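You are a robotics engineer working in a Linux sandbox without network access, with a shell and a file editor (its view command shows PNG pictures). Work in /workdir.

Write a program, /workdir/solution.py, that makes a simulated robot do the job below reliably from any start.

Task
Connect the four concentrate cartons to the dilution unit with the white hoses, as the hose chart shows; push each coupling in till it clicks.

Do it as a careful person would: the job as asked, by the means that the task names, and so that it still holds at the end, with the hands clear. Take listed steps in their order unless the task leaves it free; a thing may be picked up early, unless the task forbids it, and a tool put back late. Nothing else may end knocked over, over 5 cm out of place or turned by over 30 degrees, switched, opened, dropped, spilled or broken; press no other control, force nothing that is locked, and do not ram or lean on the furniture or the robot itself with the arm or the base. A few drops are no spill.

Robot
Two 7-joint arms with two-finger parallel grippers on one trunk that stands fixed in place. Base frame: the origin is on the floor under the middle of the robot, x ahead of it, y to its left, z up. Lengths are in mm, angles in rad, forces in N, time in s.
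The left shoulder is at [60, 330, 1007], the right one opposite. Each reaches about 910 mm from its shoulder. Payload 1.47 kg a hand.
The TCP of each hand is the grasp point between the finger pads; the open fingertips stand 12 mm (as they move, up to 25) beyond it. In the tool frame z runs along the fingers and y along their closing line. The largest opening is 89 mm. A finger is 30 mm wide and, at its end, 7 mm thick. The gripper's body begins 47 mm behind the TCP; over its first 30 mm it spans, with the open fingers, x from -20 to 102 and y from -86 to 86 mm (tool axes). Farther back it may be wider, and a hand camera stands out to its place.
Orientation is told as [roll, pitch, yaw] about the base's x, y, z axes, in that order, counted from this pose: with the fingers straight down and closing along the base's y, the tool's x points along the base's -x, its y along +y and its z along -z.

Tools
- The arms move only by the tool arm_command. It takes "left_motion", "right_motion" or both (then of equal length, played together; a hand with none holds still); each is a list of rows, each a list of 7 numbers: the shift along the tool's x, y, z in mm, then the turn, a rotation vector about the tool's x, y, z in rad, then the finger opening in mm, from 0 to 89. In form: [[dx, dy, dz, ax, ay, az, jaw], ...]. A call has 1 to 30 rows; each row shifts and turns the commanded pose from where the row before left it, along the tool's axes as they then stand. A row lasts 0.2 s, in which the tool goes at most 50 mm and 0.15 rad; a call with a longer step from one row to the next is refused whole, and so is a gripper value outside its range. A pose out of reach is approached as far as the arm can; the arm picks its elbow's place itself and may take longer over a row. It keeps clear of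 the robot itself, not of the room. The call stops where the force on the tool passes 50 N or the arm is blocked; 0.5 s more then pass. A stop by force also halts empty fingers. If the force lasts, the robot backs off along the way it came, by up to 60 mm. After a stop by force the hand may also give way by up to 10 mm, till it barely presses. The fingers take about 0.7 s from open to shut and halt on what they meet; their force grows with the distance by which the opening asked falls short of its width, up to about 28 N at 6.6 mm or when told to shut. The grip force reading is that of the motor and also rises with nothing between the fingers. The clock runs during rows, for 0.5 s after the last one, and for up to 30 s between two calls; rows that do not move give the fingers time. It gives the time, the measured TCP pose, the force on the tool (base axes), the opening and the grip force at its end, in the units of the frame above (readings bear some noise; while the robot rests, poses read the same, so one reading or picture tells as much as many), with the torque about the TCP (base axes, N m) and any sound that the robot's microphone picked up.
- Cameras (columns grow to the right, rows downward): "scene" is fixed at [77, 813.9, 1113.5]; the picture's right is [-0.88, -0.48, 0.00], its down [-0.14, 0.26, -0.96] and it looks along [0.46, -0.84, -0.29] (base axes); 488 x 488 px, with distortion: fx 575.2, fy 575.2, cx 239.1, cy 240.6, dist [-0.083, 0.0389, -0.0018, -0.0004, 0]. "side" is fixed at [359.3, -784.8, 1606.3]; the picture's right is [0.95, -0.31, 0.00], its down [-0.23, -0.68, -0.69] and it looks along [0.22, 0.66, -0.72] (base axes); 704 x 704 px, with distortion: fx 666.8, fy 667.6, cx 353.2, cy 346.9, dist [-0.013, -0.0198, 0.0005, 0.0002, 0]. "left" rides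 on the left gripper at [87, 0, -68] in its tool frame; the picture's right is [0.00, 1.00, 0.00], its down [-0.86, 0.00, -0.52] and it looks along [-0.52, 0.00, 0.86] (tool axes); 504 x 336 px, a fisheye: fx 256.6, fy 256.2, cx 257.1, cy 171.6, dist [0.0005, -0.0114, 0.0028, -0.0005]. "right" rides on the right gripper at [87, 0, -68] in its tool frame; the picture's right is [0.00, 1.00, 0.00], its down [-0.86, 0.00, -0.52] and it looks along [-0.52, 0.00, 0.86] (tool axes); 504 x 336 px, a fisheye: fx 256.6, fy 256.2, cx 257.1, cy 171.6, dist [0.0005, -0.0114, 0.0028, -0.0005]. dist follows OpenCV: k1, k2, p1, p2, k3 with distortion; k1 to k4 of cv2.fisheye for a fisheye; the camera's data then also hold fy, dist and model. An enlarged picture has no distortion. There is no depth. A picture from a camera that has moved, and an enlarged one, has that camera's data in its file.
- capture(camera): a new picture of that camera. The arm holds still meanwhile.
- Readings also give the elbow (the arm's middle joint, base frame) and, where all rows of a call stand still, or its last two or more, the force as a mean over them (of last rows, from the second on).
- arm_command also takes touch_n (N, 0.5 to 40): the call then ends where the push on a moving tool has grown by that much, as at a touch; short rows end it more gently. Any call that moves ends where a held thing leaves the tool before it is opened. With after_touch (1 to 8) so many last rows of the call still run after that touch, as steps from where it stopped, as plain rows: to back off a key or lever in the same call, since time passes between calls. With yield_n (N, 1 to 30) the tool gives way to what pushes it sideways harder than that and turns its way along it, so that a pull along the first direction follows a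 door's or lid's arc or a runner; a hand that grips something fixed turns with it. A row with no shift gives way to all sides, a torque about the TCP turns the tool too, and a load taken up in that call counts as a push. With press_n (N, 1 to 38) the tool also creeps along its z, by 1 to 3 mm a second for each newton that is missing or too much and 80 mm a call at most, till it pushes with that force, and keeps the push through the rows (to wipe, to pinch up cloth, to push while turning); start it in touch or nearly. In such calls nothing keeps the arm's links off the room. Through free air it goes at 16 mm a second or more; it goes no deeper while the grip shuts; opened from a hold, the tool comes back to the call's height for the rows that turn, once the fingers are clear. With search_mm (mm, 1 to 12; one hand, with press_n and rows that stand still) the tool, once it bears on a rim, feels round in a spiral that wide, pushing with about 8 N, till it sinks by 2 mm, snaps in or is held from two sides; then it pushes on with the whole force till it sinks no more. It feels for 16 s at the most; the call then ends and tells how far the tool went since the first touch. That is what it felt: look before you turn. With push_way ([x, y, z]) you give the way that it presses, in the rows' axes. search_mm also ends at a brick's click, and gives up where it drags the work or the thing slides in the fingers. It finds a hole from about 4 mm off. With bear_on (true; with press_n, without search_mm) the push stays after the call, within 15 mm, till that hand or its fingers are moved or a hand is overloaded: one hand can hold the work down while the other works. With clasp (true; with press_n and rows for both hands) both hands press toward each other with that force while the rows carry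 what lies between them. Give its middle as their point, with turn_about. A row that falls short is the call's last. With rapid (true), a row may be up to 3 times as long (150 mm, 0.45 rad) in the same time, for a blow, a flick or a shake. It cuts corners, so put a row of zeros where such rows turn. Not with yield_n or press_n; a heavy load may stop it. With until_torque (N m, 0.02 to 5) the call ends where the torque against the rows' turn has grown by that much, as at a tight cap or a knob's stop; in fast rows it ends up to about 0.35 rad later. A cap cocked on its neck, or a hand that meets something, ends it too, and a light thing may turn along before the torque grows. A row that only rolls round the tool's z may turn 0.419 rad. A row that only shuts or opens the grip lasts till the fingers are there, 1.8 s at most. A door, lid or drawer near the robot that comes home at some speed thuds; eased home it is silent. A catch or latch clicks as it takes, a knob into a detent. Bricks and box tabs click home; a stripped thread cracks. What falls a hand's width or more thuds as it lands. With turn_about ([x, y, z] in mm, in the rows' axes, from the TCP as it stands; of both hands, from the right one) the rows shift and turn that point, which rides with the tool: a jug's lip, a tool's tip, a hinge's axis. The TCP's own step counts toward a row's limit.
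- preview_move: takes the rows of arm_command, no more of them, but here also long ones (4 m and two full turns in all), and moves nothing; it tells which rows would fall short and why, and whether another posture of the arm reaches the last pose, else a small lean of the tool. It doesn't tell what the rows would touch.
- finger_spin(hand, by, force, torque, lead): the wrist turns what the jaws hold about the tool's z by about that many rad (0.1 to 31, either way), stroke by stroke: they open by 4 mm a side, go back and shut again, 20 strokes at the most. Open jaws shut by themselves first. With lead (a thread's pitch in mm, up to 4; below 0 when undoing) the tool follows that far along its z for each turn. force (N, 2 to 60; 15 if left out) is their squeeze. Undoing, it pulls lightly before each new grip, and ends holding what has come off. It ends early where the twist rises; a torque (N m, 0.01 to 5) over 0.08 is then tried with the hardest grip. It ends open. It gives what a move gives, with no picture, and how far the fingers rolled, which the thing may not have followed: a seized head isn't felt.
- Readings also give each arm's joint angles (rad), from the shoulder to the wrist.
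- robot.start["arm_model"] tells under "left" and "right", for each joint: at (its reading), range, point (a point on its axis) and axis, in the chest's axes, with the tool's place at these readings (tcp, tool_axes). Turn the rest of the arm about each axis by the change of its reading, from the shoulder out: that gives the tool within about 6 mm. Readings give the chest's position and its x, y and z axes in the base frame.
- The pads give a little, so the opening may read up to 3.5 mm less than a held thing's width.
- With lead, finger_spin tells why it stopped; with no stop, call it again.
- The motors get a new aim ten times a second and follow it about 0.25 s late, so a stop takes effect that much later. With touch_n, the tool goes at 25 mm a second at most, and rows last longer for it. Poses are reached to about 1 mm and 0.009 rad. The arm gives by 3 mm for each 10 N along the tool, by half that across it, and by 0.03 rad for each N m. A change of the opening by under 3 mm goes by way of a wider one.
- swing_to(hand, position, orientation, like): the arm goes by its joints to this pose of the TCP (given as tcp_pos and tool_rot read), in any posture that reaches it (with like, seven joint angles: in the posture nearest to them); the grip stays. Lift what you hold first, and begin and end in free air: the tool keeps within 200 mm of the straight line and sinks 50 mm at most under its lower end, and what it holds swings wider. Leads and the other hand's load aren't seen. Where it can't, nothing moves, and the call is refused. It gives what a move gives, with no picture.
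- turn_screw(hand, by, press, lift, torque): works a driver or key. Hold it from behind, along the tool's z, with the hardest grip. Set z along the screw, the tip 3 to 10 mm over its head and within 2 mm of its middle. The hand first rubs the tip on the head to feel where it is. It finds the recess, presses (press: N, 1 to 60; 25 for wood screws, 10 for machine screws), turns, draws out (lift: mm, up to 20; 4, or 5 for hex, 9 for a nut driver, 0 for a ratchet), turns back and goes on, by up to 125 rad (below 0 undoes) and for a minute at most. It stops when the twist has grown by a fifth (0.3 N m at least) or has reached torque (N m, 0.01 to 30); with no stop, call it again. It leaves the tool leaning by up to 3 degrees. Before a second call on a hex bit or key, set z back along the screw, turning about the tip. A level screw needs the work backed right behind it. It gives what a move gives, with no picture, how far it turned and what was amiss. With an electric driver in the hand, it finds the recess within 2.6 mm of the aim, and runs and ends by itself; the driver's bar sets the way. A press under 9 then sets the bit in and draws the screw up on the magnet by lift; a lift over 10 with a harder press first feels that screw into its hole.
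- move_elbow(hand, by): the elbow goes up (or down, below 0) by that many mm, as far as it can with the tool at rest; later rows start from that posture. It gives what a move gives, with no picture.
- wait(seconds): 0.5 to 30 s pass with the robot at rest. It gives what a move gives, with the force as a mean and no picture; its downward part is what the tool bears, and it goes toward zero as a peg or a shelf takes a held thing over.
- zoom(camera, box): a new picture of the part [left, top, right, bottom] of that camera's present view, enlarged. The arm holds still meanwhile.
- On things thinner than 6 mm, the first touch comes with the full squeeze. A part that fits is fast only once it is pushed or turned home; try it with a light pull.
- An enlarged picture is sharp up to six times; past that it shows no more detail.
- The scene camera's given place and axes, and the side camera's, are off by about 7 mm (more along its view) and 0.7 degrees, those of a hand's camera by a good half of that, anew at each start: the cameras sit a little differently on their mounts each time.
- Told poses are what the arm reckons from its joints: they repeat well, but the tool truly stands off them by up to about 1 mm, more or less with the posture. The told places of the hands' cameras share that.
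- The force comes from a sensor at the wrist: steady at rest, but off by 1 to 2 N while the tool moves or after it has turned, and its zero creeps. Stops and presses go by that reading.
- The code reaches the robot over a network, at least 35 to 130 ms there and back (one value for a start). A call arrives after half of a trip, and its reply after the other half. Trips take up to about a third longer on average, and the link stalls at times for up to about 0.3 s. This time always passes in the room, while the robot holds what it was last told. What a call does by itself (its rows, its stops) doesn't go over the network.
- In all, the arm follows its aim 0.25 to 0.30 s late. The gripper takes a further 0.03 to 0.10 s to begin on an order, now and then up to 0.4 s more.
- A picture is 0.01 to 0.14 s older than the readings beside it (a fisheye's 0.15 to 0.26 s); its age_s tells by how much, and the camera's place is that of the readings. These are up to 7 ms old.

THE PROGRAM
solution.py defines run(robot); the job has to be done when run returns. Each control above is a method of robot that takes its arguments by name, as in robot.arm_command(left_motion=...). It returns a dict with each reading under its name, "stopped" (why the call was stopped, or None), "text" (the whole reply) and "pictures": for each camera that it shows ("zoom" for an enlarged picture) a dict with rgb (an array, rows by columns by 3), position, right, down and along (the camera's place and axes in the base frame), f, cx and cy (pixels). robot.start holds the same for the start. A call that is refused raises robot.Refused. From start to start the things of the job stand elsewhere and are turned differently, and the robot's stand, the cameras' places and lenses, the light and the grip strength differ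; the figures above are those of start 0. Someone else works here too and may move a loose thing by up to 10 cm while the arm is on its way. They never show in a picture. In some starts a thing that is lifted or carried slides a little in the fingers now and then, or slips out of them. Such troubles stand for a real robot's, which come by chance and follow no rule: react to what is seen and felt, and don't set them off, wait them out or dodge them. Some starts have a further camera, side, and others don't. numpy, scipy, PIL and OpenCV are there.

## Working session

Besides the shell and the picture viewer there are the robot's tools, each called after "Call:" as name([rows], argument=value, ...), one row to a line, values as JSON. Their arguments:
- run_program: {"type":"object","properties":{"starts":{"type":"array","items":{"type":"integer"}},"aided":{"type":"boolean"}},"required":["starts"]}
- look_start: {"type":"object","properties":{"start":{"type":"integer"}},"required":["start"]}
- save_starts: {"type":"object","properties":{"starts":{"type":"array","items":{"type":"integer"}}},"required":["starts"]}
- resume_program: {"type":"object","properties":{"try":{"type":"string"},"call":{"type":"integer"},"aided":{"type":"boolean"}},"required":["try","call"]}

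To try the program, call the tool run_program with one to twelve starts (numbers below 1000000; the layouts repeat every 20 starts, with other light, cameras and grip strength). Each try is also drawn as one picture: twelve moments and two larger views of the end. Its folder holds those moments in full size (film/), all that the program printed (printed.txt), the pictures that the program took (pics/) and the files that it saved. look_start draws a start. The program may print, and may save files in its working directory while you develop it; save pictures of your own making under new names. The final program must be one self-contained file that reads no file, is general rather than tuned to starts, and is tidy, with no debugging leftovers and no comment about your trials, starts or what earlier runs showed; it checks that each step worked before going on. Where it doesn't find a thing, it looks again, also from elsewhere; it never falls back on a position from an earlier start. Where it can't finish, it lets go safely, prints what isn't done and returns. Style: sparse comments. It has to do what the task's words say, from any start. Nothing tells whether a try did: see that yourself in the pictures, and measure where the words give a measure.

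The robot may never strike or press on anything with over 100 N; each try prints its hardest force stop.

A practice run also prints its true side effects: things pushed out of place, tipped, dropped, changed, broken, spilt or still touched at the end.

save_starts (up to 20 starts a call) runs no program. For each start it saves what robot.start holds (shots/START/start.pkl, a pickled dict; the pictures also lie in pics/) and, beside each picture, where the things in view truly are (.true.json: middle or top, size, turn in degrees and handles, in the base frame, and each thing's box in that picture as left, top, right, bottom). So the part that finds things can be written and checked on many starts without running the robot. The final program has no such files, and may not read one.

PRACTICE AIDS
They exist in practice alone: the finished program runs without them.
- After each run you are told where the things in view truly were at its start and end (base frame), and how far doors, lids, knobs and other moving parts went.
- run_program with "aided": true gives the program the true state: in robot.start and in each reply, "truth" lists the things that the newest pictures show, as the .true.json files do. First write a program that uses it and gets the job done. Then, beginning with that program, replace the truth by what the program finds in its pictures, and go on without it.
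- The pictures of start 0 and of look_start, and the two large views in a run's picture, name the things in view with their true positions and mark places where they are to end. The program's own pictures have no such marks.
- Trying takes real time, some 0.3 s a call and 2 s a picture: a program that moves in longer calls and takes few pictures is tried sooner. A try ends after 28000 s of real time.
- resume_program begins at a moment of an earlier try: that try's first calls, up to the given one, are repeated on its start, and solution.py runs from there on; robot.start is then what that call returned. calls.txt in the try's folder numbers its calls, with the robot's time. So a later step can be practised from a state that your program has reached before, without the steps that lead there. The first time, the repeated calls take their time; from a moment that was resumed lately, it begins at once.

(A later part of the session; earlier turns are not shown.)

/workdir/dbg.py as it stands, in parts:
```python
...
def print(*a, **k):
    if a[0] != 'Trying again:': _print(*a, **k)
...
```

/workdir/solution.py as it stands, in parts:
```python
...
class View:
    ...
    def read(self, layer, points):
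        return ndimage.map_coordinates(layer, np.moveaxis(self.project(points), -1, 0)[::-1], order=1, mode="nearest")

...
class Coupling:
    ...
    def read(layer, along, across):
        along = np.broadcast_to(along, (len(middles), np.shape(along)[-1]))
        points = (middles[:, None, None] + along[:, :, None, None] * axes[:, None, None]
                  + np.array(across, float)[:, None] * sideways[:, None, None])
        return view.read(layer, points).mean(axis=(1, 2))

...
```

```bash
cd /workdir && sed -n 880,1339p solution.py
```

```text
    def survey(self, left, stand):
        """The loose couplings, with their legs, on the stretch of table round `left`."""
        arms, board = self.arms, self.board
        out, aside, height = stand
        y = board.place(out, left, 0)[1]
        arms.use("left" if y + aside + (90 if arms.hand == "left" else -90) > 0 else "right")
        whole = self.look_from(out, left + aside + np.clip(y, -300, 300) - y, height, 0, -0.1)
        region = corners(board.place(155, left, 0), np.array([245, 270, 0]))
        wide = arms.zoom(whole, region)
        places = orange_places(wide, board, region[0], region[-1])
        if not len(places):
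            return []
        low, high = places.min(axis=0) - 45, places.max(axis=0) + 45
        near = arms.zoom(whole, corners((low + high) / 2, np.maximum((high - low) / 2, 150)))
        couplings = find_couplings(near, board, low, high)
        trace_hoses(wide, board, couplings, region[0], region[-1])
        return couplings

    def find_loose(self):
        stretches = [self.focus] * (self.focus is not None) + [440, 60, -320]
        for stand, left in itertools.product(self.stands(), stretches):
            couplings = self.survey(left, stand)
            if couplings:
                return couplings
        raise Trouble("no loose hose is in sight")

    def plugged_discs(self, free_end):
        discs = [np.zeros((0, 3))]
        for pair in self.pairs:
            seated = self.plugged.intersection(pair)
            bend = SOCKETS[list(pair)].mean() if len(seated) == 2 else self.board.local(free_end.leg[-1])[1]
            discs += [plugged_outline(self.board, index, bend) for index in seated]
        return np.concatenate(discs)

    def grasps(self, ends, couplings, lift=DRAG_LIFT):
        """The holds on any of `ends`, the best first."""
        grasps = []
        for end in ends:
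            fixed = self.plugged_discs(end)
            out = self.board.local(fixed)[:, 0]
            raised = (STIFF_OUT < out) & (out < 102)
            discs = [fixed[~raised]] + [outline(other) for other in couplings if other is not end]
            grasps += grasps_of(end, np.concatenate(discs), fixed[raised], self.board)
        return sorted(grasps, key=lambda grasp: self.drawback(grasp, lift))

    def drawback(self, grasp, lift=DRAG_LIFT):
        """A hose is best dragged by a coupling, and best lifted near its bend, where it cannot hook others."""
        repeats = sum(np.linalg.norm(grasp.point - old.point) < 25 and abs(grasp.setback - old.setback) < 15
                      for old in self.tried)
        if lift == DRAG_LIFT:
            place = 25 * (not grasp.on_body) + 0.2 * grasp.setback
        else:
            place = 25 + 0.6 * abs(grasp.setback - 140)
        return place + 25 * max(3 - grasp.gaps.min(), 0) + 0.4 * np.linalg.norm(grasp.sidestep) + 45 * repeats

    def descent(self, grasp):
        return [grasp.approach(self.board.table + height) for height in (HOVER, 0)]

    def before_socket(self, index, out, up):
        return self.board.place(out, SOCKETS[index], SOCKET_HEIGHT + up), leaning(self.board.yaw, LEAN)

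    def plugging_grasp(self, coupling, couplings, index):
        """A hold, with the hand ready for it, by which a coupling can be plugged in as it lies; or None."""
        for grasp in self.grasps([coupling], couplings):
            if (grasp.on_body and self.drawback(grasp) < 55 + 10 * len(self.tried)
                    and self.arms.get_ready(self.descent(grasp) + [self.before_socket(index, 20, 20)])):
                return grasp
        return None

    # Handling

    def rise(self):
        arms = self.arms
        for height, jaw in ((25, arms.jaw), (HOVER + 15, max(arms.jaw, 36))):
            lift = self.board.table + FINGER_REACH + height - arms.position[2]
            if lift > 0:
                arms.lift(lift, jaw=jaw)

    def aim(self, grasp):
        """Corrects a grasp by a picture from just above it."""
        view = self.arms.look()
        low, high = grasp.point - 45, grasp.point + 45
        if grasp.setback <= RELIEF_SETBACK:
            for seen in find_couplings(view, self.board, low, high):
                turn = wrap(seen.yaw - grasp.coupling.yaw)
                if np.linalg.norm(seen.middle - grasp.coupling.middle) < 10 and abs(turn) < 0.3:
                    grasp.point, grasp.yaw = seen.along(-grasp.setback), grasp.yaw + turn
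                    return
            if view.read(view.orange, grasp.coupling.along(np.arange(-10, 20, 2))).mean() > 0.2:
                return
        else:
            shifts = np.arange(-6, 6.1, 0.5)[:, None] * leftward(grasp.yaw)
            lines = grasp.point + shifts[:, None] + np.arange(-14, 15, 2)[:, None] * heading(grasp.yaw)
            fits = hose_evidence(view, self.board, low, high)(lines[..., :2].reshape(-1, 2), grasp.yaw)
            fits = ndimage.gaussian_filter1d(fits.reshape(len(shifts), -1).mean(axis=1), 2)
            if fits.max() > 0.5:
                grasp.point = grasp.point + shifts[fits.argmax()]
                return
        raise Trouble("the hose is not where it was")

    def pick(self, grasp):
        arms, table = self.arms, self.board.table
        self.tried.append(grasp)
        arms.move(grasp.approach(table + HOVER), jaw=grasp.opening)
        self.aim(grasp)
        arms.move(grasp.approach(table + 66), grasp.approach(table + 22), pace=15, within=1.0)
        try:
            self.close_on(grasp)
        except Trouble:
            arms.grip(grasp.opening)
            arms.move(grasp.approach(table + 22), pace=10)
            raise

    def feel_down(self, grasp):
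        """Lowers the open fingers until they touch; returns their height over the table."""
        arms, floor = self.arms, grasp.approach(self.board.table)[0][2]
        for height, pace in ((3, 3), (-3, 1)):
            if arms.feel((floor + height - arms.position[2]) * UP, 6 if grasp.sidestep.any() else 3, pace):
                break
        return arms.position[2] - floor

    def close_on(self, grasp):
        arms, roomy = self.arms, grasp.setback > RELIEF_SETBACK and grasp.gaps.min() > 6
        if grasp.sidestep.any():
            arms.move(grasp.approach(self.board.table + 22, aside=False), pace=4, within=1.5, touch_n=6)
        height = self.feel_down(grasp)
        if roomy and 3.5 < height < 7:
            # A finger stands on the hose.
            arms.lift(6)
            arms.grip(grasp.opening + 18)
            height = self.feel_down(grasp)
        if height > 3.5:
            raise Trouble("the fingers did not get down to the table")
        arms.lift(np.clip(1.2 if grasp.on_body else 0.6, -2 - height, 2.4 - height))
        arms.grip(0)
        if roomy and not arms.holding:
            # A hose that rests on another passes above the pads.
            arms.grip(grasp.opening + 18)
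            arms.lift(30)
            arms.grip(0)
        if not -3.5 < arms.width - grasp.width < grasp.width / 4:
            raise Trouble("the fingers did not close on the part alone")

    def let_go(self):
        """Lays down whatever is held, in front of the board, and lifts the hand."""
        arms, board = self.arms, self.board
        if arms.holding:
            out, left, height = board.local(arms.position)
            with suppress(Trouble):
                if height > FINGER_REACH + 25:
                    arms.move(*[(board.place(max(out, 75), left, z), arms.axes) for z in (height, FINGER_REACH + 25)],
                              pace=20)
                arms.feel((FINGER_REACH + 4 - board.local(arms.position)[2]) * UP, 3)
        if arms.jaw == 0:
            arms.grip(arms.width + 14)
        self.rise()

    def carry_path(self, grasp, left, lift, tethered, nearer):
        """Poses that lay a held hose down at `left`, facing the board; it hangs `nearer` the robot on the way."""
        board, coupling = self.board, grasp.coupling

        def stop(out, along, height, yaw=board.yaw + 0.12):
            return grasp.pose(board.place(out, along, 0), yaw, board.table + height)

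        now, end = board.local(grasp.point + grasp.sidestep)[1], WAIT_OUT + grasp.setback
        if tethered:
            stops = [stop(min(end - back, 165), along, lift) for back, along in ((0, now), (0, left), (20, left))]
        elif lift == DRAG_LIFT:
            stops = [stop(end + 30, now, lift), stop(end + 30, left - 12, lift), stop(end, left, lift)]
        else:
            # The hose rises over its ends without sweeping them round, and they are drawn flat as they land.
            hang = max(WAIT_OUT - 40 * (not coupling.mate), min(grasp.setback + 10, 125))
            land = hang + min(nearer, 30)
            stops = [stop(hang + nearer, self.left_of(coupling, coupling.mate), lift, grasp.yaw),
                     stop(land, left, lift), stop(max(land + 45, end - 50), left, lift / 2),
                     stop(end + 30, left, DRAG_LIFT), stop(end, left, DRAG_LIFT)]
        return [grasp.approach(board.table + min(lift, 40))] + stops

    def shift(self, options, tethered=False):
        """Carries out the first (grasp, left, lift) that a hand reaches, or a part of its way."""
        arms, board = self.arms, self.board
        manner = {"pace": 3, "touch_n": 5} if tethered else {"pace": 30, "ease": 6}
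        for grasp, goal, lift in options[:16]:
            now = board.local(grasp.point)[1]
            lefts = np.linspace(goal, now, int(abs(goal - now) / 60) + 1, endpoint=False)
            for nearer, left in itertools.product((0, 55, 110) if lift == FREE_LIFT else (0,), lefts):
                if arms.get_ready(self.descent(grasp) + self.carry_path(grasp, left, lift, tethered, nearer)):
                    self.pick(grasp)
                    try:
                        arms.move(*self.carry_path(grasp, left, lift, tethered, nearer), **manner)
                    finally:
                        self.focus = board.local(arms.position)[1] + 90
                    self.let_go()
                    return
        raise Trouble("no hand can take hold of the hose")

    def socket_in(self, view, index):
        """Where along the board a socket shows from close by."""
        rings = spot_rings(view, self.board, 6, likeness=0.7)
        if index not in rings:
            return SOCKETS[index]
        return self.board.local(view.on_plane(rings[index], self.board.foot, self.board.inward))[1]

    def push_home(self, index, touching):
        """Pushes the held coupling in till it clicks, searching if it stops at `touching`, the face."""
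        arms, inward = self.arms, self.board.inward
        arms.feel(touching - arms.position + 18 * inward, 5, pace=2.5)
        entered = (arms.position - touching) @ inward > 5
        for options in [{}] * int(entered) + [{"search_mm": 7}, {"search_mm": 11}]:
            if arms.holding and not arms.heard & CLICKS:
                arms.press(inward, 26, **options)
        if arms.holding and not arms.heard & CLICKS and arms.feel(-18 * inward, 4, pace=2):
            arms.grip(28)
        if not arms.heard & CLICKS:
            self.stuck = None if arms.holding else index
            raise Trouble("the coupling did not click")
        self.stuck = None
        self.tried.clear()
        self.clicked.add(index)
        self.plugged.add(index)
        arms.grip(28)
        arms.move((arms.position - 8 * inward, arms.axes), self.before_socket(index, 53, 66), pace=20)

    def reseat(self, index):
        """Feels for a coupling that was left at its socket without a click; a fresh grip lets it straighten."""
        arms = self.arms
        arms.move(self.before_socket(index, 29, 60), pace=20, jaw=36, within=1.0)
        arms.move(self.before_socket(index, 29, 17), pace=4, within=0.7, touch_n=8)
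        arms.grip(0)
        if arms.width < 2 * BODY_RADIUS - 3.5:
            self.stuck = None
            arms.grip(28)
            raise Trouble("the coupling has dropped from its socket")
        self.push_home(index, arms.position - 9 * self.board.inward)

    def insert(self, index, middle):
        """Plugs in the coupling whose middle is held at `middle` in the tool's frame."""
        arms, board = self.arms, self.board
        view = arms.look()
        hole = board.place(0, self.socket_in(view, index), SOCKET_HEIGHT)
        pitch = held_pitch(view, arms.position + arms.axes @ middle, board.yaw)
        if abs(pitch) > 0.6:
            arms.move((arms.position - 15 * board.inward, leaning(board.yaw, LEAN - np.clip(pitch, -0.3, 0.3))))
            raise Trouble("the coupling has tipped in the fingers")
        pitch *= abs(pitch) > 0.05
        undone = np.clip(pitch, -0.3, 0.1)
        axes = leaning(board.yaw, LEAN - undone)
        nose = np.cos(pitch - undone) * board.inward + np.sin(pitch - undone) * UP
        touching = hole - axes @ middle - STEM_TIP * nose
        arms.move(*[(touching - back * board.inward + up * UP, axes) for back, up in ((33, 25), (22, 0), (7, 0))],
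                  pace=20, within=0.7)
        arms.heard -= CLICKS
        self.clicked.discard(index)
        self.push_home(index, touching)

    def plug(self, grasp, index):
        """Picks a coupling up, carries it over the plugged ones and pushes it into its socket."""
        arms, board = self.arms, self.board
        self.pick(grasp)
        out, left, height = board.local(arms.position + 1.3 * grasp.sidestep)
        axes, high = leaning(board.yaw, LEAN), height - BODY_RADIUS + SOCKET_HEIGHT + 25
        middle = ((grasp.setback + PAD_REACH * np.sin(LEAN)) * board.inward + (BODY_RADIUS - height) * UP) @ axes
        front, aside = grasp.setback + 68, SOCKETS[index] + np.copysign(80, left + 40 - SOCKETS[index])
        arms.move((board.place(out, left, height + 3), arms.axes),
                  (board.place(max(out, front), left, high), arms.axes),
                  (board.place(front, aside, high), axes), pace=22)
        self.insert(index, middle)

    # Steps of the job

    def lift_for(self, end, couplings, goal):
        """A hose is dragged if it can trail freely behind the held end, else it is lifted clear."""
        left = self.left_of(end)
        if not end.is_right or self.left_of(end.mate) < (goal + 35 if left < goal else left):
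            return FREE_LIFT
        others = [other for other in couplings if other not in (end, end.mate)]
        hindered = any(touches(end, other) or goal < self.left_of(other) < left for other in others)
        return FREE_LIFT if hindered else DRAG_LIFT

    def bring_hose(self, couplings, spot):
        """Moves the handiest hose so that its right end lies at `spot`."""
        def cost(grasp):
            end = grasp.coupling
            way = abs(self.left_of(end, end.mate) - spot)
            return self.drawback(grasp, lifts[end]) + way + 20 * (not end.is_right) + 65 * (not end.mate)

        lifts = {end: self.lift_for(end, couplings, spot) for end in couplings}
        self.shift([(grasp, spot + 30 * (not grasp.coupling.is_right), lifts[grasp.coupling])
                    for grasp in sorted(self.grasps(couplings, couplings), key=cost)])

    def lies_at(self, end, spot):
        out, left, _ = self.board.local(end.middle)
        return 45 < out < 160 and -25 < left - spot < 20 and abs(wrap(end.yaw - self.board.yaw)) < 0.7

    def start_hose(self, index):
        """Plugs in a hose's left end if the hose lies ready and alone, else works toward that."""
        couplings, spot = self.find_loose(), SOCKETS[index] - WAIT_ASIDE
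        right = next((end for end in couplings if end.is_right and self.lies_at(end, spot)), None)
        if not right:
            self.bring_hose(couplings, spot)
            return
        others = [other for other in couplings if other not in (right, right.mate)]
        strays = [other for other in others if touches(right, other) or self.left_of(other) < spot + 110]
        if strays and self.clearings < 4:
            self.clearings += 1
            away = max(spot + 280, 290)
            self.shift([(grasp, away, FREE_LIFT) for grasp in self.grasps(strays, couplings, FREE_LIFT)])
        elif grasp := self.plugging_grasp(right.mate, couplings, index):
            self.others = [other.middle for other in others]
            self.plug(grasp, index)
        else:
            self.shift([(grasp, spot + 110, DRAG_LIFT) for grasp in self.grasps([right.mate], couplings)])
        self.focus = spot + 90

    def find_free_end(self, anchor, target):
        """The loose end of the hose that is plugged into socket `anchor`, and all couplings round it."""
        board = self.board
        between = board.place(WAIT_OUT, (SOCKETS[anchor] + SOCKETS[target]) / 2, 0)
        for stand, left in itertools.product(self.stands(), (SOCKETS[anchor] - 20, SOCKETS[target] + 40)):
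            couplings = self.survey(left, stand)
            ends = [end for end in couplings if not end.mate
                    and np.linalg.norm(end.leg[-1] - board.place(150, SOCKETS[anchor], 0)) < HOSE_LENGTH / 2 + 50
                    and all(np.linalg.norm(end.middle - other) > 15 for other in self.others)]
            if ends:
                return min(ends, key=lambda end: np.linalg.norm(end.middle - between)), couplings
        self.check_sockets()
        raise Trouble("the hose's free end does not show")

    def locate_raised(self, end):
        """A coupling's true middle, if a picture from another side shows its leg off the table; else None."""
        sight, leg = end.eye - end.middle, end.leg[3:19, :2]
        view = self.look_from(110, self.left_of(end) - np.copysign(120, sight @ leftward(self.board.yaw)), 200, 0, 0)
        evidence = hose_evidence(view, self.board, end.middle - 160, end.middle + 160)
        if evidence(leg[1:], np.arctan2(*np.diff(leg, axis=0).T[::-1])).mean() > 0.35:
            return None
        line = end.middle + np.arange(-50, 110)[:, None] * sight / sight[2]
        hits = view.read(view.orange, line) > 0.4
        if hits.sum() < 5:
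            raise Trouble("the hose is not where it was")
        return np.median(line[hits], axis=0)

    def lift_back(self, middle, yaw, left):
        """Lifts a coupling back over the plugged hoses on which its own hose rests, and lays it down at `left`."""
        arms, board, lean = self.arms, self.board, 0.5
        away = board.place(WAIT_OUT + 15, left, 115), leaning(board.yaw, lean)
        for setback, share in itertools.product((8, 14, 20), (0.9, 0.6, 0.3)):
            axes = leaning(board.yaw + share * wrap(yaw - board.yaw), lean)
            out, along, height = board.local(middle - setback * heading(yaw))
            above = board.place(out, along, 115), axes
            hold = board.place(out, along, max(height - 14, 1) + fingertip_drop(lean)), axes
            if clears_board(board, above) and arms.get_ready([above, hold, away]):
                break
        else:
            raise Trouble("no hand can take hold of the coupling")
        arms.move(above, jaw=38, within=1.5)
        if arms.feel(hold[0] - arms.position, 4):
            arms.lift(1.5)
        arms.grip(0)
        if abs(arms.width - 2 * BODY_RADIUS) > 4:
            arms.grip(38)
            raise Trouble("the fingers did not close on the coupling alone")
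        arms.move(above, away, pace=4, touch_n=5)
        self.let_go()

    def finish_hose(self, anchor, target):
        """Plugs in the free end of the hose in socket `anchor`, or moves it to where that can be done."""
        end, couplings = self.find_free_end(anchor, target)
        beside = SOCKETS[anchor] + np.copysign(WAIT_ASIDE, anchor - target)
        taken = SOCKETS[list(self.plugged)]
        crosses = np.any((taken - SOCKETS[anchor]) * (taken - self.left_of(end)) < 0)
        if crosses and (middle := self.locate_raised(end)) is not None:
            self.lift_back(middle, end.yaw, beside)
            return
        if grasp := self.plugging_grasp(end, couplings, target):
            self.focus = min([self.board.local(other)[1] + 170 for other in self.others] + [440])
            self.clearings = 0
            self.plug(grasp, target)
            return
        grasps = sorted(self.grasps([end], couplings), key=lambda grasp: self.drawback(grasp) + 0.6 * grasp.setback)
        self.shift([(grasp, self.open_spot(grasp) if grasp.setback < 80 else beside, DRAG_LIFT) for grasp in grasps],
                   tethered=True)

    def open_spot(self, grasp):
        """Where to take a hold so that its coupling lies clear of the plugged hoses, without crossing one."""
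        points = np.array([grasp.point, grasp.point + grasp.sidestep, grasp.coupling.along(BODY_REAR)])
        hold, entry, body = self.board.local(points)[:, 1]
        taken = SOCKETS[list(self.plugged)]
        right, left = taken[taken < entry].max(initial=-np.inf), taken[taken > entry].min(initial=np.inf)
        return np.median([right + WAIT_ASIDE, body, left - WAIT_ASIDE]) + np.clip(hold - body, -20, 20)

    def advance(self):
        """Takes the next step, first of all for a hose that is plugged in at one end."""
        first, second = min(self.unfinished(), key=self.plugged.isdisjoint)
        if self.stuck is not None:
            self.reseat(self.stuck)
        elif self.plugged.isdisjoint((first, second)):
            self.start_hose(first)
        else:
            self.finish_hose(*((first, second) if first in self.plugged else (second, first)))

    def recover(self, mishap):
        print("Trying again:", mishap)
        self.failures += 1
        if self.board:
            with suppress(*self.mishaps):
                self.let_go()

    def check_sockets(self):
        """Counts those couplings as plugged in that have clicked and still show in their sockets."""
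        arms, board, seen = self.arms, self.board, set()
        arms.use("right")
        for left in (130, -130):
            view = self.look_from(130, left + 40 * (self.failures % 3 - 1), 260, 0, 0.1)
            bodies = board.place(np.arange(8, 25, 4), SOCKETS[:, None], SOCKET_HEIGHT)
            shown = view.read(view.orange, bodies) * view.sees(bodies)
            seen.update(np.flatnonzero(shown.mean(axis=1) > 0.65).tolist())
        self.plugged = self.clicked & seen
        arms.heard.clear()

    def unfinished(self):
        return [pair for pair in self.pairs if not set(pair) <= self.plugged]

    def work(self):
        for _ in range(3):
            try:
                self.get_bearings()
                break
            except self.mishaps as mishap:
                self.recover(mishap)
        else:
            raise Trouble("the board and its chart could not be measured")
        failed_in_a_row = 0
        for _ in range(100):
            try:
                self.advance()
                failed_in_a_row = 0
            except self.mishaps as mishap:
                failed_in_a_row += 1
                self.recover(mishap)
            if "pop" in self.arms.heard or not self.unfinished():
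                with suppress(*self.mishaps):
                    self.check_sockets()
            if not self.unfinished() or failed_in_a_row > 15:
                return


def run(robot):
    job = Job(robot)
    try:
        job.work()
    except job.mishaps as mishap:
        print("Giving up:", mishap)
    with suppress(*job.mishaps):
        if job.board:
            job.let_go()
        job.arms.park()
    for first, second in job.unfinished():
        print(f"Not connected: {SOCKET_NAMES[first]} and {SOCKET_NAMES[second]}")
    if not job.pairs:
        print("No hose is connected")
```

```bash
cd /workdir && python - <<'E'
import ast,re,collections
s=open('solution.py').read()
t=ast.parse(s)
words=collections.Counter(re.findall(r'[A-Za-z_][A-Za-z_0-9]*',s))
names=set()
for n in ast.walk(t):
    if isinstance(n,(ast.FunctionDef,ast.ClassDef)): names.add(n.name)
    if isinstance(n,ast.Name) and isinstance(n.ctx,ast.Store): names.add(n.id)
    if isinstance(n,ast.Attribute) and isinstance(n.ctx,ast.Store): names.add(n.attr)
    if isinstance(n,ast.alias): names.add(n.asname or n.name)
    if isinstance(n,ast.arg): names.add(n.arg)
print([n for n in names if words[n]<2])
for f in ast.walk(t):
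    if isinstance(f,ast.FunctionDef):
        st={n.id for n in ast.walk(f) if isinstance(n,ast.Name) and isinstance(n.ctx,ast.Store)}|{a.arg for a in f.args.args}
        ld={n.id for n in ast.walk(f) if isinstance(n,ast.Name) and isinstance(n.ctx,ast.Load)}
        u=st-ld-{'_','self'}
        if u: print(f.name,u)
E
grep -nE "open\(|truth|imwrite|pickle|save" solution.py; cp solution.py final_047.py; cp -r src src_047
```

```text
[]
```

Call:
run_program(starts=[120,121,122,123,124,125,126,127,128,129])

```text
start 120: the program ran to its end; ended at 661 s after 400 calls; force stops 0; side effects: none; picture: runs/047_start120/film.png
truly, at the start (base frame, mm): white suction hose middle [380.0, 335.0, 733.0]; orange hose coupling middle [498.0, 365.0, 737.0], turned -85.0 degrees; orange hose coupling middle [501.0, 326.0, 737.0], turned -85.0 degrees; white suction hose middle [476.0, 239.0, 737.0]; orange hose coupling middle [575.0, 300.0, 739.0], turned 130.0 degrees; orange hose coupling middle [591.0, 272.0, 738.0], turned 102.0 degrees; white suction hose middle [461.0, 202.0, 735.0]; orange hose coupling middle [580.0, 208.0, 738.0], turned -97.0 degrees; orange hose coupling middle [580.0, 174.0, 737.0], turned -93.0 degrees; white suction hose middle [468.0, 73.0, 734.0]; orange hose coupling middle [580.0, 119.0, 737.0], turned -77.0 degrees; orange hose coupling middle [589.0, 81.0, 737.0], turned -77.0 degrees; yellow concentrate carton middle [700.0, -44.0, 813.0], turned -90.0 degrees
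truly, at the end (base frame, mm): white suction hose middle [542.0, -68.0, 772.0]; orange hose coupling middle [644.0, 52.0, 785.0], turned -89.0 degrees; orange hose coupling middle [645.0, -184.0, 786.0], turned -90.0 degrees; white suction hose middle [535.0, -141.0, 770.0]; orange hose coupling middle [644.0, -236.0, 786.0], turned 90.0 degrees; orange hose coupling middle [644.0, -45.0, 785.0], turned 92.0 degrees; white suction hose middle [545.0, -255.0, 767.0]; orange hose coupling middle [644.0, -376.0, 786.0], turned 89.0 degrees; orange hose coupling middle [644.0, -133.0, 786.0], turned 92.0 degrees; white suction hose middle [536.0, -380.0, 761.0]; orange hose coupling middle [644.0, -289.0, 786.0], turned -88.0 degrees; orange hose coupling middle [644.0, -471.0, 786.0], turned -91.0 degrees
truly, parts that move: blue spray button slides from 0 (shut) to 5 (open) mm: -0 at the start, -0 to -0 on the way, -0 at the end; dip tube of the white head turns from -32 (shut) to 32 (open) degrees: -0.1 at the start, -0.1 to -0.1 on the way, -0.1 at the end; white spray button slides from 0 (shut) to 5 (open) mm: -0 at the start, -0 to -0 on the way, -0 at the end; dip tube of the blue head turns from -32 (shut) to 32 (open) degrees: -0.1 at the start, -0.1 to -0.1 on the way, -0.1 at the end

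start 121: the program ran to its end; ended at 654 s after 401 calls; force stops 0; side effects: none; picture: runs/047_start121/film.png
truly, at the start (base frame, mm): white suction hose middle [427.0, 356.0, 733.0]; orange hose coupling middle [542.0, 316.0, 737.0], turned -118.0 degrees; orange hose coupling middle [524.0, 282.0, 738.0], turned -118.0 degrees; white suction hose middle [576.0, 181.0, 734.0]; orange hose coupling middle [697.0, 184.0, 737.0], turned -98.0 degrees; orange hose coupling middle [692.0, 145.0, 737.0], turned -98.0 degrees; white suction hose middle [395.0, 151.0, 735.0]; orange hose coupling middle [517.0, 141.0, 737.0], turned -104.0 degrees; orange hose coupling middle [503.0, 92.0, 738.0], turned -109.0 degrees; white suction hose middle [475.0, 95.0, 734.0]; orange hose coupling middle [595.0, 71.0, 737.0], turned -110.0 degrees; orange hose coupling middle [581.0, 34.0, 737.0], turned -111.0 degrees; blue spray button middle [670.0, 100.0, 837.0], slid to -0.0 (shut 0.0, open 5.0); blue spray head middle [670.0, 100.0, 805.0], turned 0.0 degrees; yellow concentrate carton middle [700.0, -94.0, 813.0], turned -90.0 degrees; blue-topped spray bottle middle [670.0, 100.0, 776.0], turned 0.0 degrees
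truly, at the end (base frame, mm): white suction hose middle [541.0, -117.0, 770.0]; orange hose coupling middle [644.0, 2.0, 785.0], turned -89.0 degrees; orange hose coupling middle [644.0, -234.0, 786.0], turned -91.0 degrees; white suction hose middle [536.0, -190.0, 767.0]; orange hose coupling middle [644.0, -286.0, 786.0], turned 89.0 degrees; orange hose coupling middle [643.0, -95.0, 785.0], turned 91.0 degrees; white suction hose middle [542.0, -305.0, 769.0]; orange hose coupling middle [643.0, -183.0, 786.0], turned -88.0 degrees; orange hose coupling middle [644.0, -425.0, 786.0], turned -92.0 degrees; white suction hose middle [536.0, -430.0, 764.0]; orange hose coupling middle [644.0, -522.0, 786.0], turned 89.0 degrees; orange hose coupling middle [644.0, -339.0, 785.0], turned 91.0 degrees
truly, parts that move: blue spray button slides from 0 (shut) to 5 (open) mm: -0 at the start, -0 to -0 on the way, -0 at the end; dip tube of the white head turns from -32 (shut) to 32 (open) degrees: -0.1 at the start, -0.1 to -0.1 on the way, -0.1 at the end; white spray button slides from 0 (shut) to 5 (open) mm: -0 at the start, -0 to -0 on the way, -0 at the end; dip tube of the blue head turns from -32 (shut) to 32 (open) degrees: -0.1 at the start, -0.1 to -0.1 on the way, -0.1 at the end

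start 122: the program ran to its end; ended at 600 s after 393 calls; force stops 0; side effects: none; picture: runs/047_start122/film.png
truly, at the start (base frame, mm): white suction hose middle [386.0, 329.0, 734.0]; orange hose coupling middle [501.0, 368.0, 737.0], turned -80.0 degrees; orange hose coupling middle [508.0, 330.0, 737.0], turned -80.0 degrees; white suction hose middle [425.0, 269.0, 734.0]; orange hose coupling middle [544.0, 292.0, 737.0], turned -88.0 degrees; orange hose coupling middle [545.0, 253.0, 737.0], turned -88.0 degrees; white suction hose middle [352.0, 221.0, 735.0]; orange hose coupling middle [469.0, 229.0, 740.0], turned 102.0 degrees; orange hose coupling middle [470.0, 208.0, 738.0], turned 75.0 degrees; white suction hose middle [429.0, 119.0, 734.0]; orange hose coupling middle [549.0, 134.0, 737.0], turned -91.0 degrees; orange hose coupling middle [547.0, 95.0, 737.0], turned -90.0 degrees; yellow concentrate carton middle [644.0, -70.0, 813.0], turned -92.0 degrees; red concentrate carton middle [647.0, 26.0, 813.0], turned -92.0 degrees; blue spray button middle [620.0, 150.0, 837.0], slid to -0.0 (shut 0.0, open 5.0); blue spray head middle [620.0, 150.0, 805.0], turned 0.0 degrees
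truly, at the end (base frame, mm): white suction hose middle [485.0, -89.0, 771.0]; orange hose coupling middle [591.0, 27.0, 785.0], turned -91.0 degrees; orange hose coupling middle [584.0, -208.0, 786.0], turned -92.0 degrees; white suction hose middle [477.0, -162.0, 763.0]; orange hose coupling middle [588.0, -68.0, 785.0], turned -91.0 degrees; orange hose coupling middle [583.0, -260.0, 786.0], turned -92.0 degrees; white suction hose middle [483.0, -276.0, 765.0]; orange hose coupling middle [578.0, -399.0, 786.0], turned 87.0 degrees; orange hose coupling middle [586.0, -157.0, 786.0], turned 90.0 degrees; white suction hose middle [470.0, -401.0, 761.0]; orange hose coupling middle [581.0, -313.0, 786.0], turned -91.0 degrees; orange hose coupling middle [575.0, -496.0, 786.0], turned -93.0 degrees; blue concentrate carton middle [633.0, -498.0, 813.0], turned -92.0 degrees; green concentrate carton middle [636.0, -402.0, 813.0], turned -92.0 degrees; white spray button middle [613.0, -655.0, 839.0], slid to -0.0 (shut 0.0, open 5.0); white spray head middle [613.0, -655.0, 807.0], turned 70.0 degrees
truly, parts that move: blue spray button slides from 0 (shut) to 5 (open) mm: -0 at the start, -0 to -0 on the way, -0 at the end; white spray button slides from 0 (shut) to 5 (open) mm: -0 at the start, -0 to -0 on the way, -0 at the end; dip tube of the white head turns from -32 (shut) to 32 (open) degrees: -0.1 at the start, -0.1 to -0.1 on the way, -0.1 at the end; dip tube of the blue head turns from -32 (shut) to 32 (open) degrees: -0.1 at the start, -0.1 to -0.1 on the way, -0.1 at the end

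start 123: the program ran to its end; ended at 609 s after 395 calls; force stops 0; side effects: none; picture: runs/047_start123/film.png
truly, at the start (base frame, mm): white suction hose middle [399.0, 427.0, 734.0]; orange hose coupling middle [520.0, 419.0, 737.0], turned -103.0 degrees; orange hose coupling middle [512.0, 381.0, 737.0], turned -103.0 degrees; white suction hose middle [456.0, 295.0, 735.0]; orange hose coupling middle [571.0, 337.0, 737.0], turned -78.0 degrees; orange hose coupling middle [575.0, 305.0, 737.0], turned -75.0 degrees; white suction hose middle [454.0, 245.0, 736.0]; orange hose coupling middle [572.0, 250.0, 738.0], turned -97.0 degrees; orange hose coupling middle [574.0, 227.0, 737.0], turned -90.0 degrees; white suction hose middle [469.0, 175.0, 734.0]; orange hose coupling middle [590.0, 187.0, 737.0], turned -94.0 degrees; orange hose coupling middle [587.0, 148.0, 737.0], turned -94.0 degrees; yellow concentrate carton middle [700.0, 6.0, 813.0], turned -90.0 degrees; dilution unit middle [700.0, -160.0, 834.0], turned -90.0 degrees; red concentrate carton middle [700.0, 102.0, 813.0], turned -90.0 degrees; blue spray button middle [670.0, 200.0, 837.0], slid to -0.0 (shut 0.0, open 5.0)
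truly, at the end (base frame, mm): white suction hose middle [541.0, -18.0, 771.0]; orange hose coupling middle [644.0, 101.0, 786.0], turned -88.0 degrees; orange hose coupling middle [644.0, -134.0, 786.0], turned -91.0 degrees; white suction hose middle [535.0, -90.0, 764.0]; orange hose coupling middle [644.0, 6.0, 786.0], turned -89.0 degrees; orange hose coupling middle [643.0, -186.0, 785.0], turned -91.0 degrees; white suction hose middle [545.0, -205.0, 765.0]; orange hose coupling middle [644.0, -325.0, 786.0], turned 89.0 degrees; orange hose coupling middle [643.0, -83.0, 785.0], turned 92.0 degrees; white suction hose middle [535.0, -330.0, 761.0]; orange hose coupling middle [644.0, -238.0, 786.0], turned -89.0 degrees; orange hose coupling middle [644.0, -422.0, 785.0], turned -91.0 degrees; white spray button middle [662.0, -605.0, 839.0], slid to -0.0 (shut 0.0, open 5.0); white spray head middle [662.0, -605.0, 807.0], turned 70.0 degrees
truly, parts that move: blue spray button slides from 0 (shut) to 5 (open) mm: -0 at the start, -0 to -0 on the way, -0 at the end; white spray button slides from 0 (shut) to 5 (open) mm: -0 at the start, -0 to -0 on the way, -0 at the end; dip tube of the white head turns from -32 (shut) to 32 (open) degrees: -0.1 at the start, -0.1 to -0.1 on the way, -0.1 at the end; dip tube of the blue head turns from -32 (shut) to 32 (open) degrees: -0.1 at the start, -0.1 to -0.1 on the way, -0.1 at the end
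Trying again: stopped in row 8 (right hand): the held thing left the tool; the commanded pose is now the measured one

start 124: the program ran to its end; ended at 781 s after 534 calls; force stops 0; side effects: none; picture: runs/047_start124/film.png
truly, at the start (base frame, mm): white suction hose middle [582.0, 350.0, 734.0]; orange hose coupling middle [678.0, 299.0, 737.0], turned -106.0 degrees; orange hose coupling middle [668.0, 262.0, 737.0], turned -106.0 degrees; white suction hose middle [421.0, 309.0, 734.0]; orange hose coupling middle [533.0, 355.0, 737.0], turned -80.0 degrees; orange hose coupling middle [543.0, 318.0, 737.0], turned -76.0 degrees; white suction hose middle [356.0, 241.0, 731.0]; orange hose coupling middle [473.0, 232.0, 738.0], turned 90.0 degrees; orange hose coupling middle [469.0, 209.0, 739.0], turned 70.0 degrees; white suction hose middle [455.0, 174.0, 734.0]; orange hose coupling middle [574.0, 197.0, 737.0], turned -88.0 degrees; orange hose coupling middle [575.0, 158.0, 737.0], turned -88.0 degrees; blue spray button middle [670.0, 200.0, 837.0], slid to -0.0 (shut 0.0, open 5.0); blue spray head middle [670.0, 200.0, 805.0], turned 0.0 degrees; blue-topped spray bottle middle [670.0, 200.0, 776.0], turned 0.0 degrees; sponge middle [690.0, 370.0, 746.0]
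truly, at the end (base frame, mm): white suction hose middle [538.0, -102.0, 765.0]; orange hose coupling middle [643.0, -186.0, 786.0], turned 89.0 degrees; orange hose coupling middle [642.0, 6.0, 785.0], turned 91.0 degrees; white suction hose middle [540.0, -17.0, 771.0]; orange hose coupling middle [643.0, 102.0, 785.0], turned -89.0 degrees; orange hose coupling middle [643.0, -134.0, 785.0], turned -91.0 degrees; white suction hose middle [545.0, -204.0, 766.0]; orange hose coupling middle [643.0, -326.0, 786.0], turned 89.0 degrees; orange hose coupling middle [644.0, -82.0, 786.0], turned 91.0 degrees; white suction hose middle [535.0, -330.0, 761.0]; orange hose coupling middle [643.0, -239.0, 786.0], turned -88.0 degrees; orange hose coupling middle [643.0, -421.0, 786.0], turned -92.0 degrees; white spray button middle [662.0, -605.0, 839.0], slid to -0.0 (shut 0.0, open 5.0); white spray head middle [662.0, -605.0, 807.0], turned 70.0 degrees
truly, parts that move: blue spray button slides from 0 (shut) to 5 (open) mm: -0 at the start, -0 to -0 on the way, -0 at the end; white spray button slides from 0 (shut) to 5 (open) mm: -0 at the start, -0 to -0 on the way, -0 at the end; dip tube of the blue head turns from -32 (shut) to 32 (open) degrees: -0.1 at the start, -0.1 to -0.1 on the way, -0.1 at the end; dip tube of the white head turns from -32 (shut) to 32 (open) degrees: -0.1 at the start, -0.1 to -0.1 on the way, -0.1 at the end
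Trying again: stopped in row 9 (right hand): the held thing left the tool; the commanded pose is now the measured one
Trying again: the hose is not where it was
Trying again: the fingers did not get down to the table
Trying again: the hose is not where it was
Trying again: the fingers did not get down to the table
Trying again: the fingers did not get down to the table
Trying again: the fingers did not get down to the table
Trying again: the fingers did not get down to the table

start 125: the program ran to its end; ended at 641 s after 386 calls; force stops 0; side effects: none; picture: runs/047_start125/film.png
truly, at the start (base frame, mm): white suction hose middle [520.0, 278.0, 734.0]; orange hose coupling middle [641.0, 274.0, 737.0], turned -101.0 degrees; orange hose coupling middle [634.0, 236.0, 737.0], turned -101.0 degrees; white suction hose middle [520.0, 159.0, 738.0]; orange hose coupling middle [634.0, 196.0, 738.0], turned -79.0 degrees; orange hose coupling middle [635.0, 188.0, 753.0], turned -68.0 degrees; white suction hose middle [593.0, 154.0, 734.0]; orange hose coupling middle [717.0, 153.0, 737.0], turned -99.0 degrees; orange hose coupling middle [704.0, 113.0, 737.0], turned -96.0 degrees; white suction hose middle [493.0, 29.0, 734.0]; orange hose coupling middle [614.0, 42.0, 737.0], turned -93.0 degrees; orange hose coupling middle [612.0, 3.0, 737.0], turned -93.0 degrees; blue spray button middle [720.0, 50.0, 837.0], slid to -0.0 (shut 0.0, open 5.0); blue spray head middle [720.0, 50.0, 805.0], turned 0.0 degrees; blue-topped spray bottle middle [720.0, 50.0, 776.0], turned 0.0 degrees; sponge middle [740.0, 220.0, 746.0]
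truly, at the end (base frame, mm): white suction hose middle [591.0, -168.0, 772.0]; orange hose coupling middle [694.0, -48.0, 786.0], turned -89.0 degrees; orange hose coupling middle [694.0, -284.0, 785.0], turned -91.0 degrees; white suction hose middle [586.0, -240.0, 770.0]; orange hose coupling middle [694.0, -336.0, 786.0], turned 90.0 degrees; orange hose coupling middle [694.0, -144.0, 786.0], turned 90.0 degrees; white suction hose middle [595.0, -353.0, 766.0]; orange hose coupling middle [694.0, -476.0, 786.0], turned 88.0 degrees; orange hose coupling middle [694.0, -233.0, 786.0], turned 91.0 degrees; white suction hose middle [585.0, -481.0, 761.0]; orange hose coupling middle [693.0, -389.0, 785.0], turned -89.0 degrees; orange hose coupling middle [694.0, -572.0, 786.0], turned -91.0 degrees
truly, parts that move: blue spray button slides from 0 (shut) to 5 (open) mm: -0 at the start, -0 to -0 on the way, -0 at the end; dip tube of the white head turns from -32 (shut) to 32 (open) degrees: -0.1 at the start, -0.1 to -0.1 on the way, -0.1 at the end; white spray button slides from 0 (shut) to 5 (open) mm: -0 at the start, -0 to -0 on the way, -0 at the end; dip tube of the blue head turns from -32 (shut) to 32 (open) degrees: -0.1 at the start, -0.1 to -0.1 on the way, -0.1 at the end

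start 126: the program ran to its end; ended at 767 s after 490 calls; force stops 0; side effects: none; picture: runs/047_start126/film.png
truly, at the start (base frame, mm): white suction hose middle [367.0, 267.0, 737.0]; orange hose coupling middle [451.0, 348.0, 739.0], turned 139.0 degrees; orange hose coupling middle [475.0, 316.0, 738.0], turned 110.0 degrees; white suction hose middle [408.0, 210.0, 734.0]; orange hose coupling middle [526.0, 217.0, 737.0], turned -96.0 degrees; orange hose coupling middle [530.0, 195.0, 737.0], turned -90.0 degrees; white suction hose middle [360.0, 103.0, 736.0]; orange hose coupling middle [463.0, 164.0, 738.0], turned -66.0 degrees; orange hose coupling middle [476.0, 139.0, 738.0], turned -67.0 degrees; white suction hose middle [428.0, 74.0, 735.0]; orange hose coupling middle [549.0, 86.0, 738.0], turned -94.0 degrees; orange hose coupling middle [546.0, 42.0, 738.0], turned -96.0 degrees; blue spray button middle [620.0, 100.0, 837.0], slid to -0.0 (shut 0.0, open 5.0); red concentrate carton middle [651.0, -17.0, 813.0], turned -91.0 degrees; yellow concentrate carton middle [649.0, -113.0, 813.0], turned -91.0 degrees; sponge middle [640.0, 270.0, 746.0]
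truly, at the end (base frame, mm): white suction hose middle [490.0, -131.0, 776.0]; orange hose coupling middle [589.0, -252.0, 786.0], turned 88.0 degrees; orange hose coupling middle [595.0, -16.0, 786.0], turned 90.0 degrees; white suction hose middle [487.0, -320.0, 772.0]; orange hose coupling middle [584.0, -443.0, 786.0], turned 87.0 degrees; orange hose coupling middle [590.0, -201.0, 786.0], turned 91.0 degrees; white suction hose middle [482.0, -205.0, 770.0]; orange hose coupling middle [588.0, -304.0, 786.0], turned 88.0 degrees; orange hose coupling middle [593.0, -112.0, 785.0], turned 90.0 degrees; white suction hose middle [476.0, -445.0, 765.0]; orange hose coupling middle [582.0, -539.0, 786.0], turned 88.0 degrees; orange hose coupling middle [587.0, -356.0, 786.0], turned 90.0 degrees; green concentrate carton middle [642.0, -445.0, 813.0], turned -92.0 degrees; blue concentrate carton middle [640.0, -541.0, 813.0], turned -92.0 degrees; white spray button middle [612.0, -705.0, 839.0], slid to -0.0 (shut 0.0, open 5.0)
truly, parts that move: blue spray button slides from 0 (shut) to 5 (open) mm: -0 at the start, -0 to -0 on the way, -0 at the end; white spray button slides from 0 (shut) to 5 (open) mm: -0 at the start, -0 to -0 on the way, -0 at the end; dip tube of the white head turns from -32 (shut) to 32 (open) degrees: -0.1 at the start, -0.1 to -0.1 on the way, -0.1 at the end; dip tube of the blue head turns from -32 (shut) to 32 (open) degrees: -0.1 at the start, -0.1 to -0.1 on the way, -0.1 at the end
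Trying again: the fingers did not close on the part alone

start 127: the program ran to its end; ended at 684 s after 420 calls; force stops 0; side effects: none; picture: runs/047_start127/film.png
truly, at the start (base frame, mm): white suction hose middle [447.0, 280.0, 733.0]; orange hose coupling middle [569.0, 276.0, 737.0], turned -101.0 degrees; orange hose coupling middle [561.0, 238.0, 737.0], turned -101.0 degrees; white suction hose middle [644.0, 134.0, 735.0]; orange hose coupling middle [745.0, 142.0, 737.0], turned -65.0 degrees; orange hose coupling middle [761.0, 107.0, 737.0], turned -65.0 degrees; white suction hose middle [529.0, 89.0, 734.0]; orange hose coupling middle [647.0, 118.0, 737.0], turned -86.0 degrees; orange hose coupling middle [650.0, 79.0, 737.0], turned -85.0 degrees; white suction hose middle [438.0, 35.0, 733.0]; orange hose coupling middle [560.0, 40.0, 737.0], turned -97.0 degrees; orange hose coupling middle [555.0, 1.0, 737.0], turned -97.0 degrees; blue spray button middle [720.0, 50.0, 837.0], slid to -0.0 (shut 0.0, open 5.0); blue spray head middle [720.0, 50.0, 805.0], turned 0.0 degrees
truly, at the end (base frame, mm): white suction hose middle [593.0, -167.0, 766.0]; orange hose coupling middle [694.0, -48.0, 786.0], turned -89.0 degrees; orange hose coupling middle [694.0, -284.0, 786.0], turned -90.0 degrees; white suction hose middle [593.0, -226.0, 763.0]; orange hose coupling middle [694.0, -145.0, 786.0], turned -88.0 degrees; orange hose coupling middle [694.0, -336.0, 785.0], turned -90.0 degrees; white suction hose middle [610.0, -364.0, 786.0]; orange hose coupling middle [694.0, -476.0, 786.0], turned 88.0 degrees; orange hose coupling middle [694.0, -233.0, 785.0], turned 91.0 degrees; white suction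 hose middle [586.0, -481.0, 763.0]; orange hose coupling middle [694.0, -389.0, 786.0], turned -89.0 degrees; orange hose coupling middle [695.0, -572.0, 786.0], turned -91.0 degrees
truly, parts that move: blue spray button slides from 0 (shut) to 5 (open) mm: -0 at the start, -0 to -0 on the way, -0 at the end; dip tube of the white head turns from -32 (shut) to 32 (open) degrees: -0.1 at the start, -0.1 to -0.1 on the way, -0.1 at the end; white spray button slides from 0 (shut) to 5 (open) mm: -0 at the start, -0 to -0 on the way, -0 at the end; dip tube of the blue head turns from -32 (shut) to 32 (open) degrees: -0.1 at the start, -0.1 to -0.1 on the way, -0.1 at the end
Trying again: the fingers did not close on the part alone

start 128: the program ran to its end; ended at 637 s after 401 calls; force stops 0; side effects: none; picture: runs/047_start128/film.png
truly, at the start (base frame, mm): white suction hose middle [345.0, 310.0, 734.0]; orange hose coupling middle [466.0, 318.0, 737.0], turned -95.0 degrees; orange hose coupling middle [462.0, 280.0, 737.0], turned -95.0 degrees; white suction hose middle [424.0, 231.0, 734.0]; orange hose coupling middle [545.0, 244.0, 737.0], turned -93.0 degrees; orange hose coupling middle [543.0, 205.0, 737.0], turned -93.0 degrees; white suction hose middle [341.0, 125.0, 734.0]; orange hose coupling middle [455.0, 165.0, 737.0], turned -80.0 degrees; orange hose coupling middle [462.0, 127.0, 737.0], turned -80.0 degrees; white suction hose middle [413.0, 81.0, 734.0]; orange hose coupling middle [536.0, 92.0, 737.0], turned -111.0 degrees; orange hose coupling middle [522.0, 55.0, 737.0], turned -111.0 degrees; blue spray button middle [620.0, 100.0, 837.0], slid to -0.0 (shut 0.0, open 5.0); blue spray head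 middle [620.0, 100.0, 805.0], turned 0.0 degrees; yellow concentrate carton middle [650.0, -94.0, 813.0], turned -90.0 degrees; red concentrate carton middle [650.0, 2.0, 813.0], turned -90.0 degrees
truly, at the end (base frame, mm): white suction hose middle [492.0, -117.0, 768.0]; orange hose coupling middle [594.0, 2.0, 786.0], turned -90.0 degrees; orange hose coupling middle [594.0, -234.0, 786.0], turned -90.0 degrees; white suction hose middle [488.0, -193.0, 760.0]; orange hose coupling middle [594.0, -94.0, 786.0], turned -90.0 degrees; orange hose coupling middle [594.0, -286.0, 786.0], turned -91.0 degrees; white suction hose middle [494.0, -305.0, 764.0]; orange hose coupling middle [594.0, -183.0, 786.0], turned -88.0 degrees; orange hose coupling middle [593.0, -425.0, 786.0], turned -92.0 degrees; white suction hose middle [487.0, -441.0, 760.0]; orange hose coupling middle [593.0, -339.0, 785.0], turned -89.0 degrees; orange hose coupling middle [593.0, -522.0, 786.0], turned -92.0 degrees; green concentrate carton middle [651.0, -426.0, 813.0], turned -90.0 degrees; blue concentrate carton middle [651.0, -523.0, 813.0], turned -90.0 degrees; white spray button middle [612.0, -705.0, 839.0], slid to -0.0 (shut 0.0, open 5.0)
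truly, parts that move: blue spray button slides from 0 (shut) to 5 (open) mm: -0 at the start, -0 to -0 on the way, -0 at the end; white spray button slides from 0 (shut) to 5 (open) mm: -0 at the start, -0 to -0 on the way, -0 at the end; dip tube of the white head turns from -32 (shut) to 32 (open) degrees: -0.1 at the start, -0.1 to -0.1 on the way, -0.1 at the end; dip tube of the blue head turns from -32 (shut) to 32 (open) degrees: -0.1 at the start, -0.1 to -0.1 on the way, -0.1 at the end
Trying again: stopped in row 9 (right hand): the held thing left the tool; the commanded pose is now the measured one

start 129: the program ran to its end; ended at 498 s after 337 calls; force stops 0; side effects: none; picture: runs/047_start129/film.png
truly, at the start (base frame, mm): white suction hose middle [410.0, 419.0, 734.0]; orange hose coupling middle [531.0, 417.0, 737.0], turned -100.0 degrees; orange hose coupling middle [524.0, 379.0, 737.0], turned -100.0 degrees; white suction hose middle [419.0, 314.0, 734.0]; orange hose coupling middle [539.0, 336.0, 737.0], turned -89.0 degrees; orange hose coupling middle [540.0, 297.0, 737.0], turned -89.0 degrees; white suction hose middle [413.0, 251.0, 734.0]; orange hose coupling middle [535.0, 253.0, 737.0], turned -98.0 degrees; orange hose coupling middle [529.0, 214.0, 737.0], turned -98.0 degrees; white suction hose middle [437.0, 144.0, 734.0]; orange hose coupling middle [555.0, 173.0, 737.0], turned -85.0 degrees; orange hose coupling middle [558.0, 134.0, 737.0], turned -85.0 degrees; yellow concentrate carton middle [700.0, 6.0, 813.0], turned -90.0 degrees; red concentrate carton middle [700.0, 102.0, 813.0], turned -90.0 degrees; blue spray button middle [670.0, 200.0, 837.0], slid to -0.0 (shut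 0.0, open 5.0); blue spray head middle [670.0, 200.0, 805.0], turned 0.0 degrees
truly, at the end (base frame, mm): white suction hose middle [542.0, -17.0, 768.0]; orange hose coupling middle [644.0, 102.0, 785.0], turned -89.0 degrees; orange hose coupling middle [644.0, -134.0, 786.0], turned -90.0 degrees; white suction hose middle [535.0, -91.0, 763.0]; orange hose coupling middle [643.0, 6.0, 785.0], turned -89.0 degrees; orange hose coupling middle [643.0, -186.0, 785.0], turned -91.0 degrees; white suction hose middle [544.0, -205.0, 764.0]; orange hose coupling middle [644.0, -83.0, 786.0], turned -88.0 degrees; orange hose coupling middle [643.0, -325.0, 786.0], turned -92.0 degrees; white suction hose middle [536.0, -331.0, 760.0]; orange hose coupling middle [643.0, -239.0, 785.0], turned -89.0 degrees; orange hose coupling middle [644.0, -422.0, 786.0], turned -91.0 degrees; white spray button middle [662.0, -605.0, 839.0], slid to -0.0 (shut 0.0, open 5.0); white spray head middle [662.0, -605.0, 807.0], turned 70.0 degrees
truly, parts that move: blue spray button slides from 0 (shut) to 5 (open) mm: -0 at the start, -0 to -0 on the way, -0 at the end; white spray button slides from 0 (shut) to 5 (open) mm: -0 at the start, -0 to -0 on the way, -0 at the end; dip tube of the white head turns from -32 (shut) to 32 (open) degrees: -0.1 at the start, -0.1 to -0.1 on the way, -0.1 at the end; dip tube of the blue head turns from -32 (shut) to 32 (open) degrees: -0.1 at the start, -0.1 to -0.1 on the way, -0.1 at the end
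```

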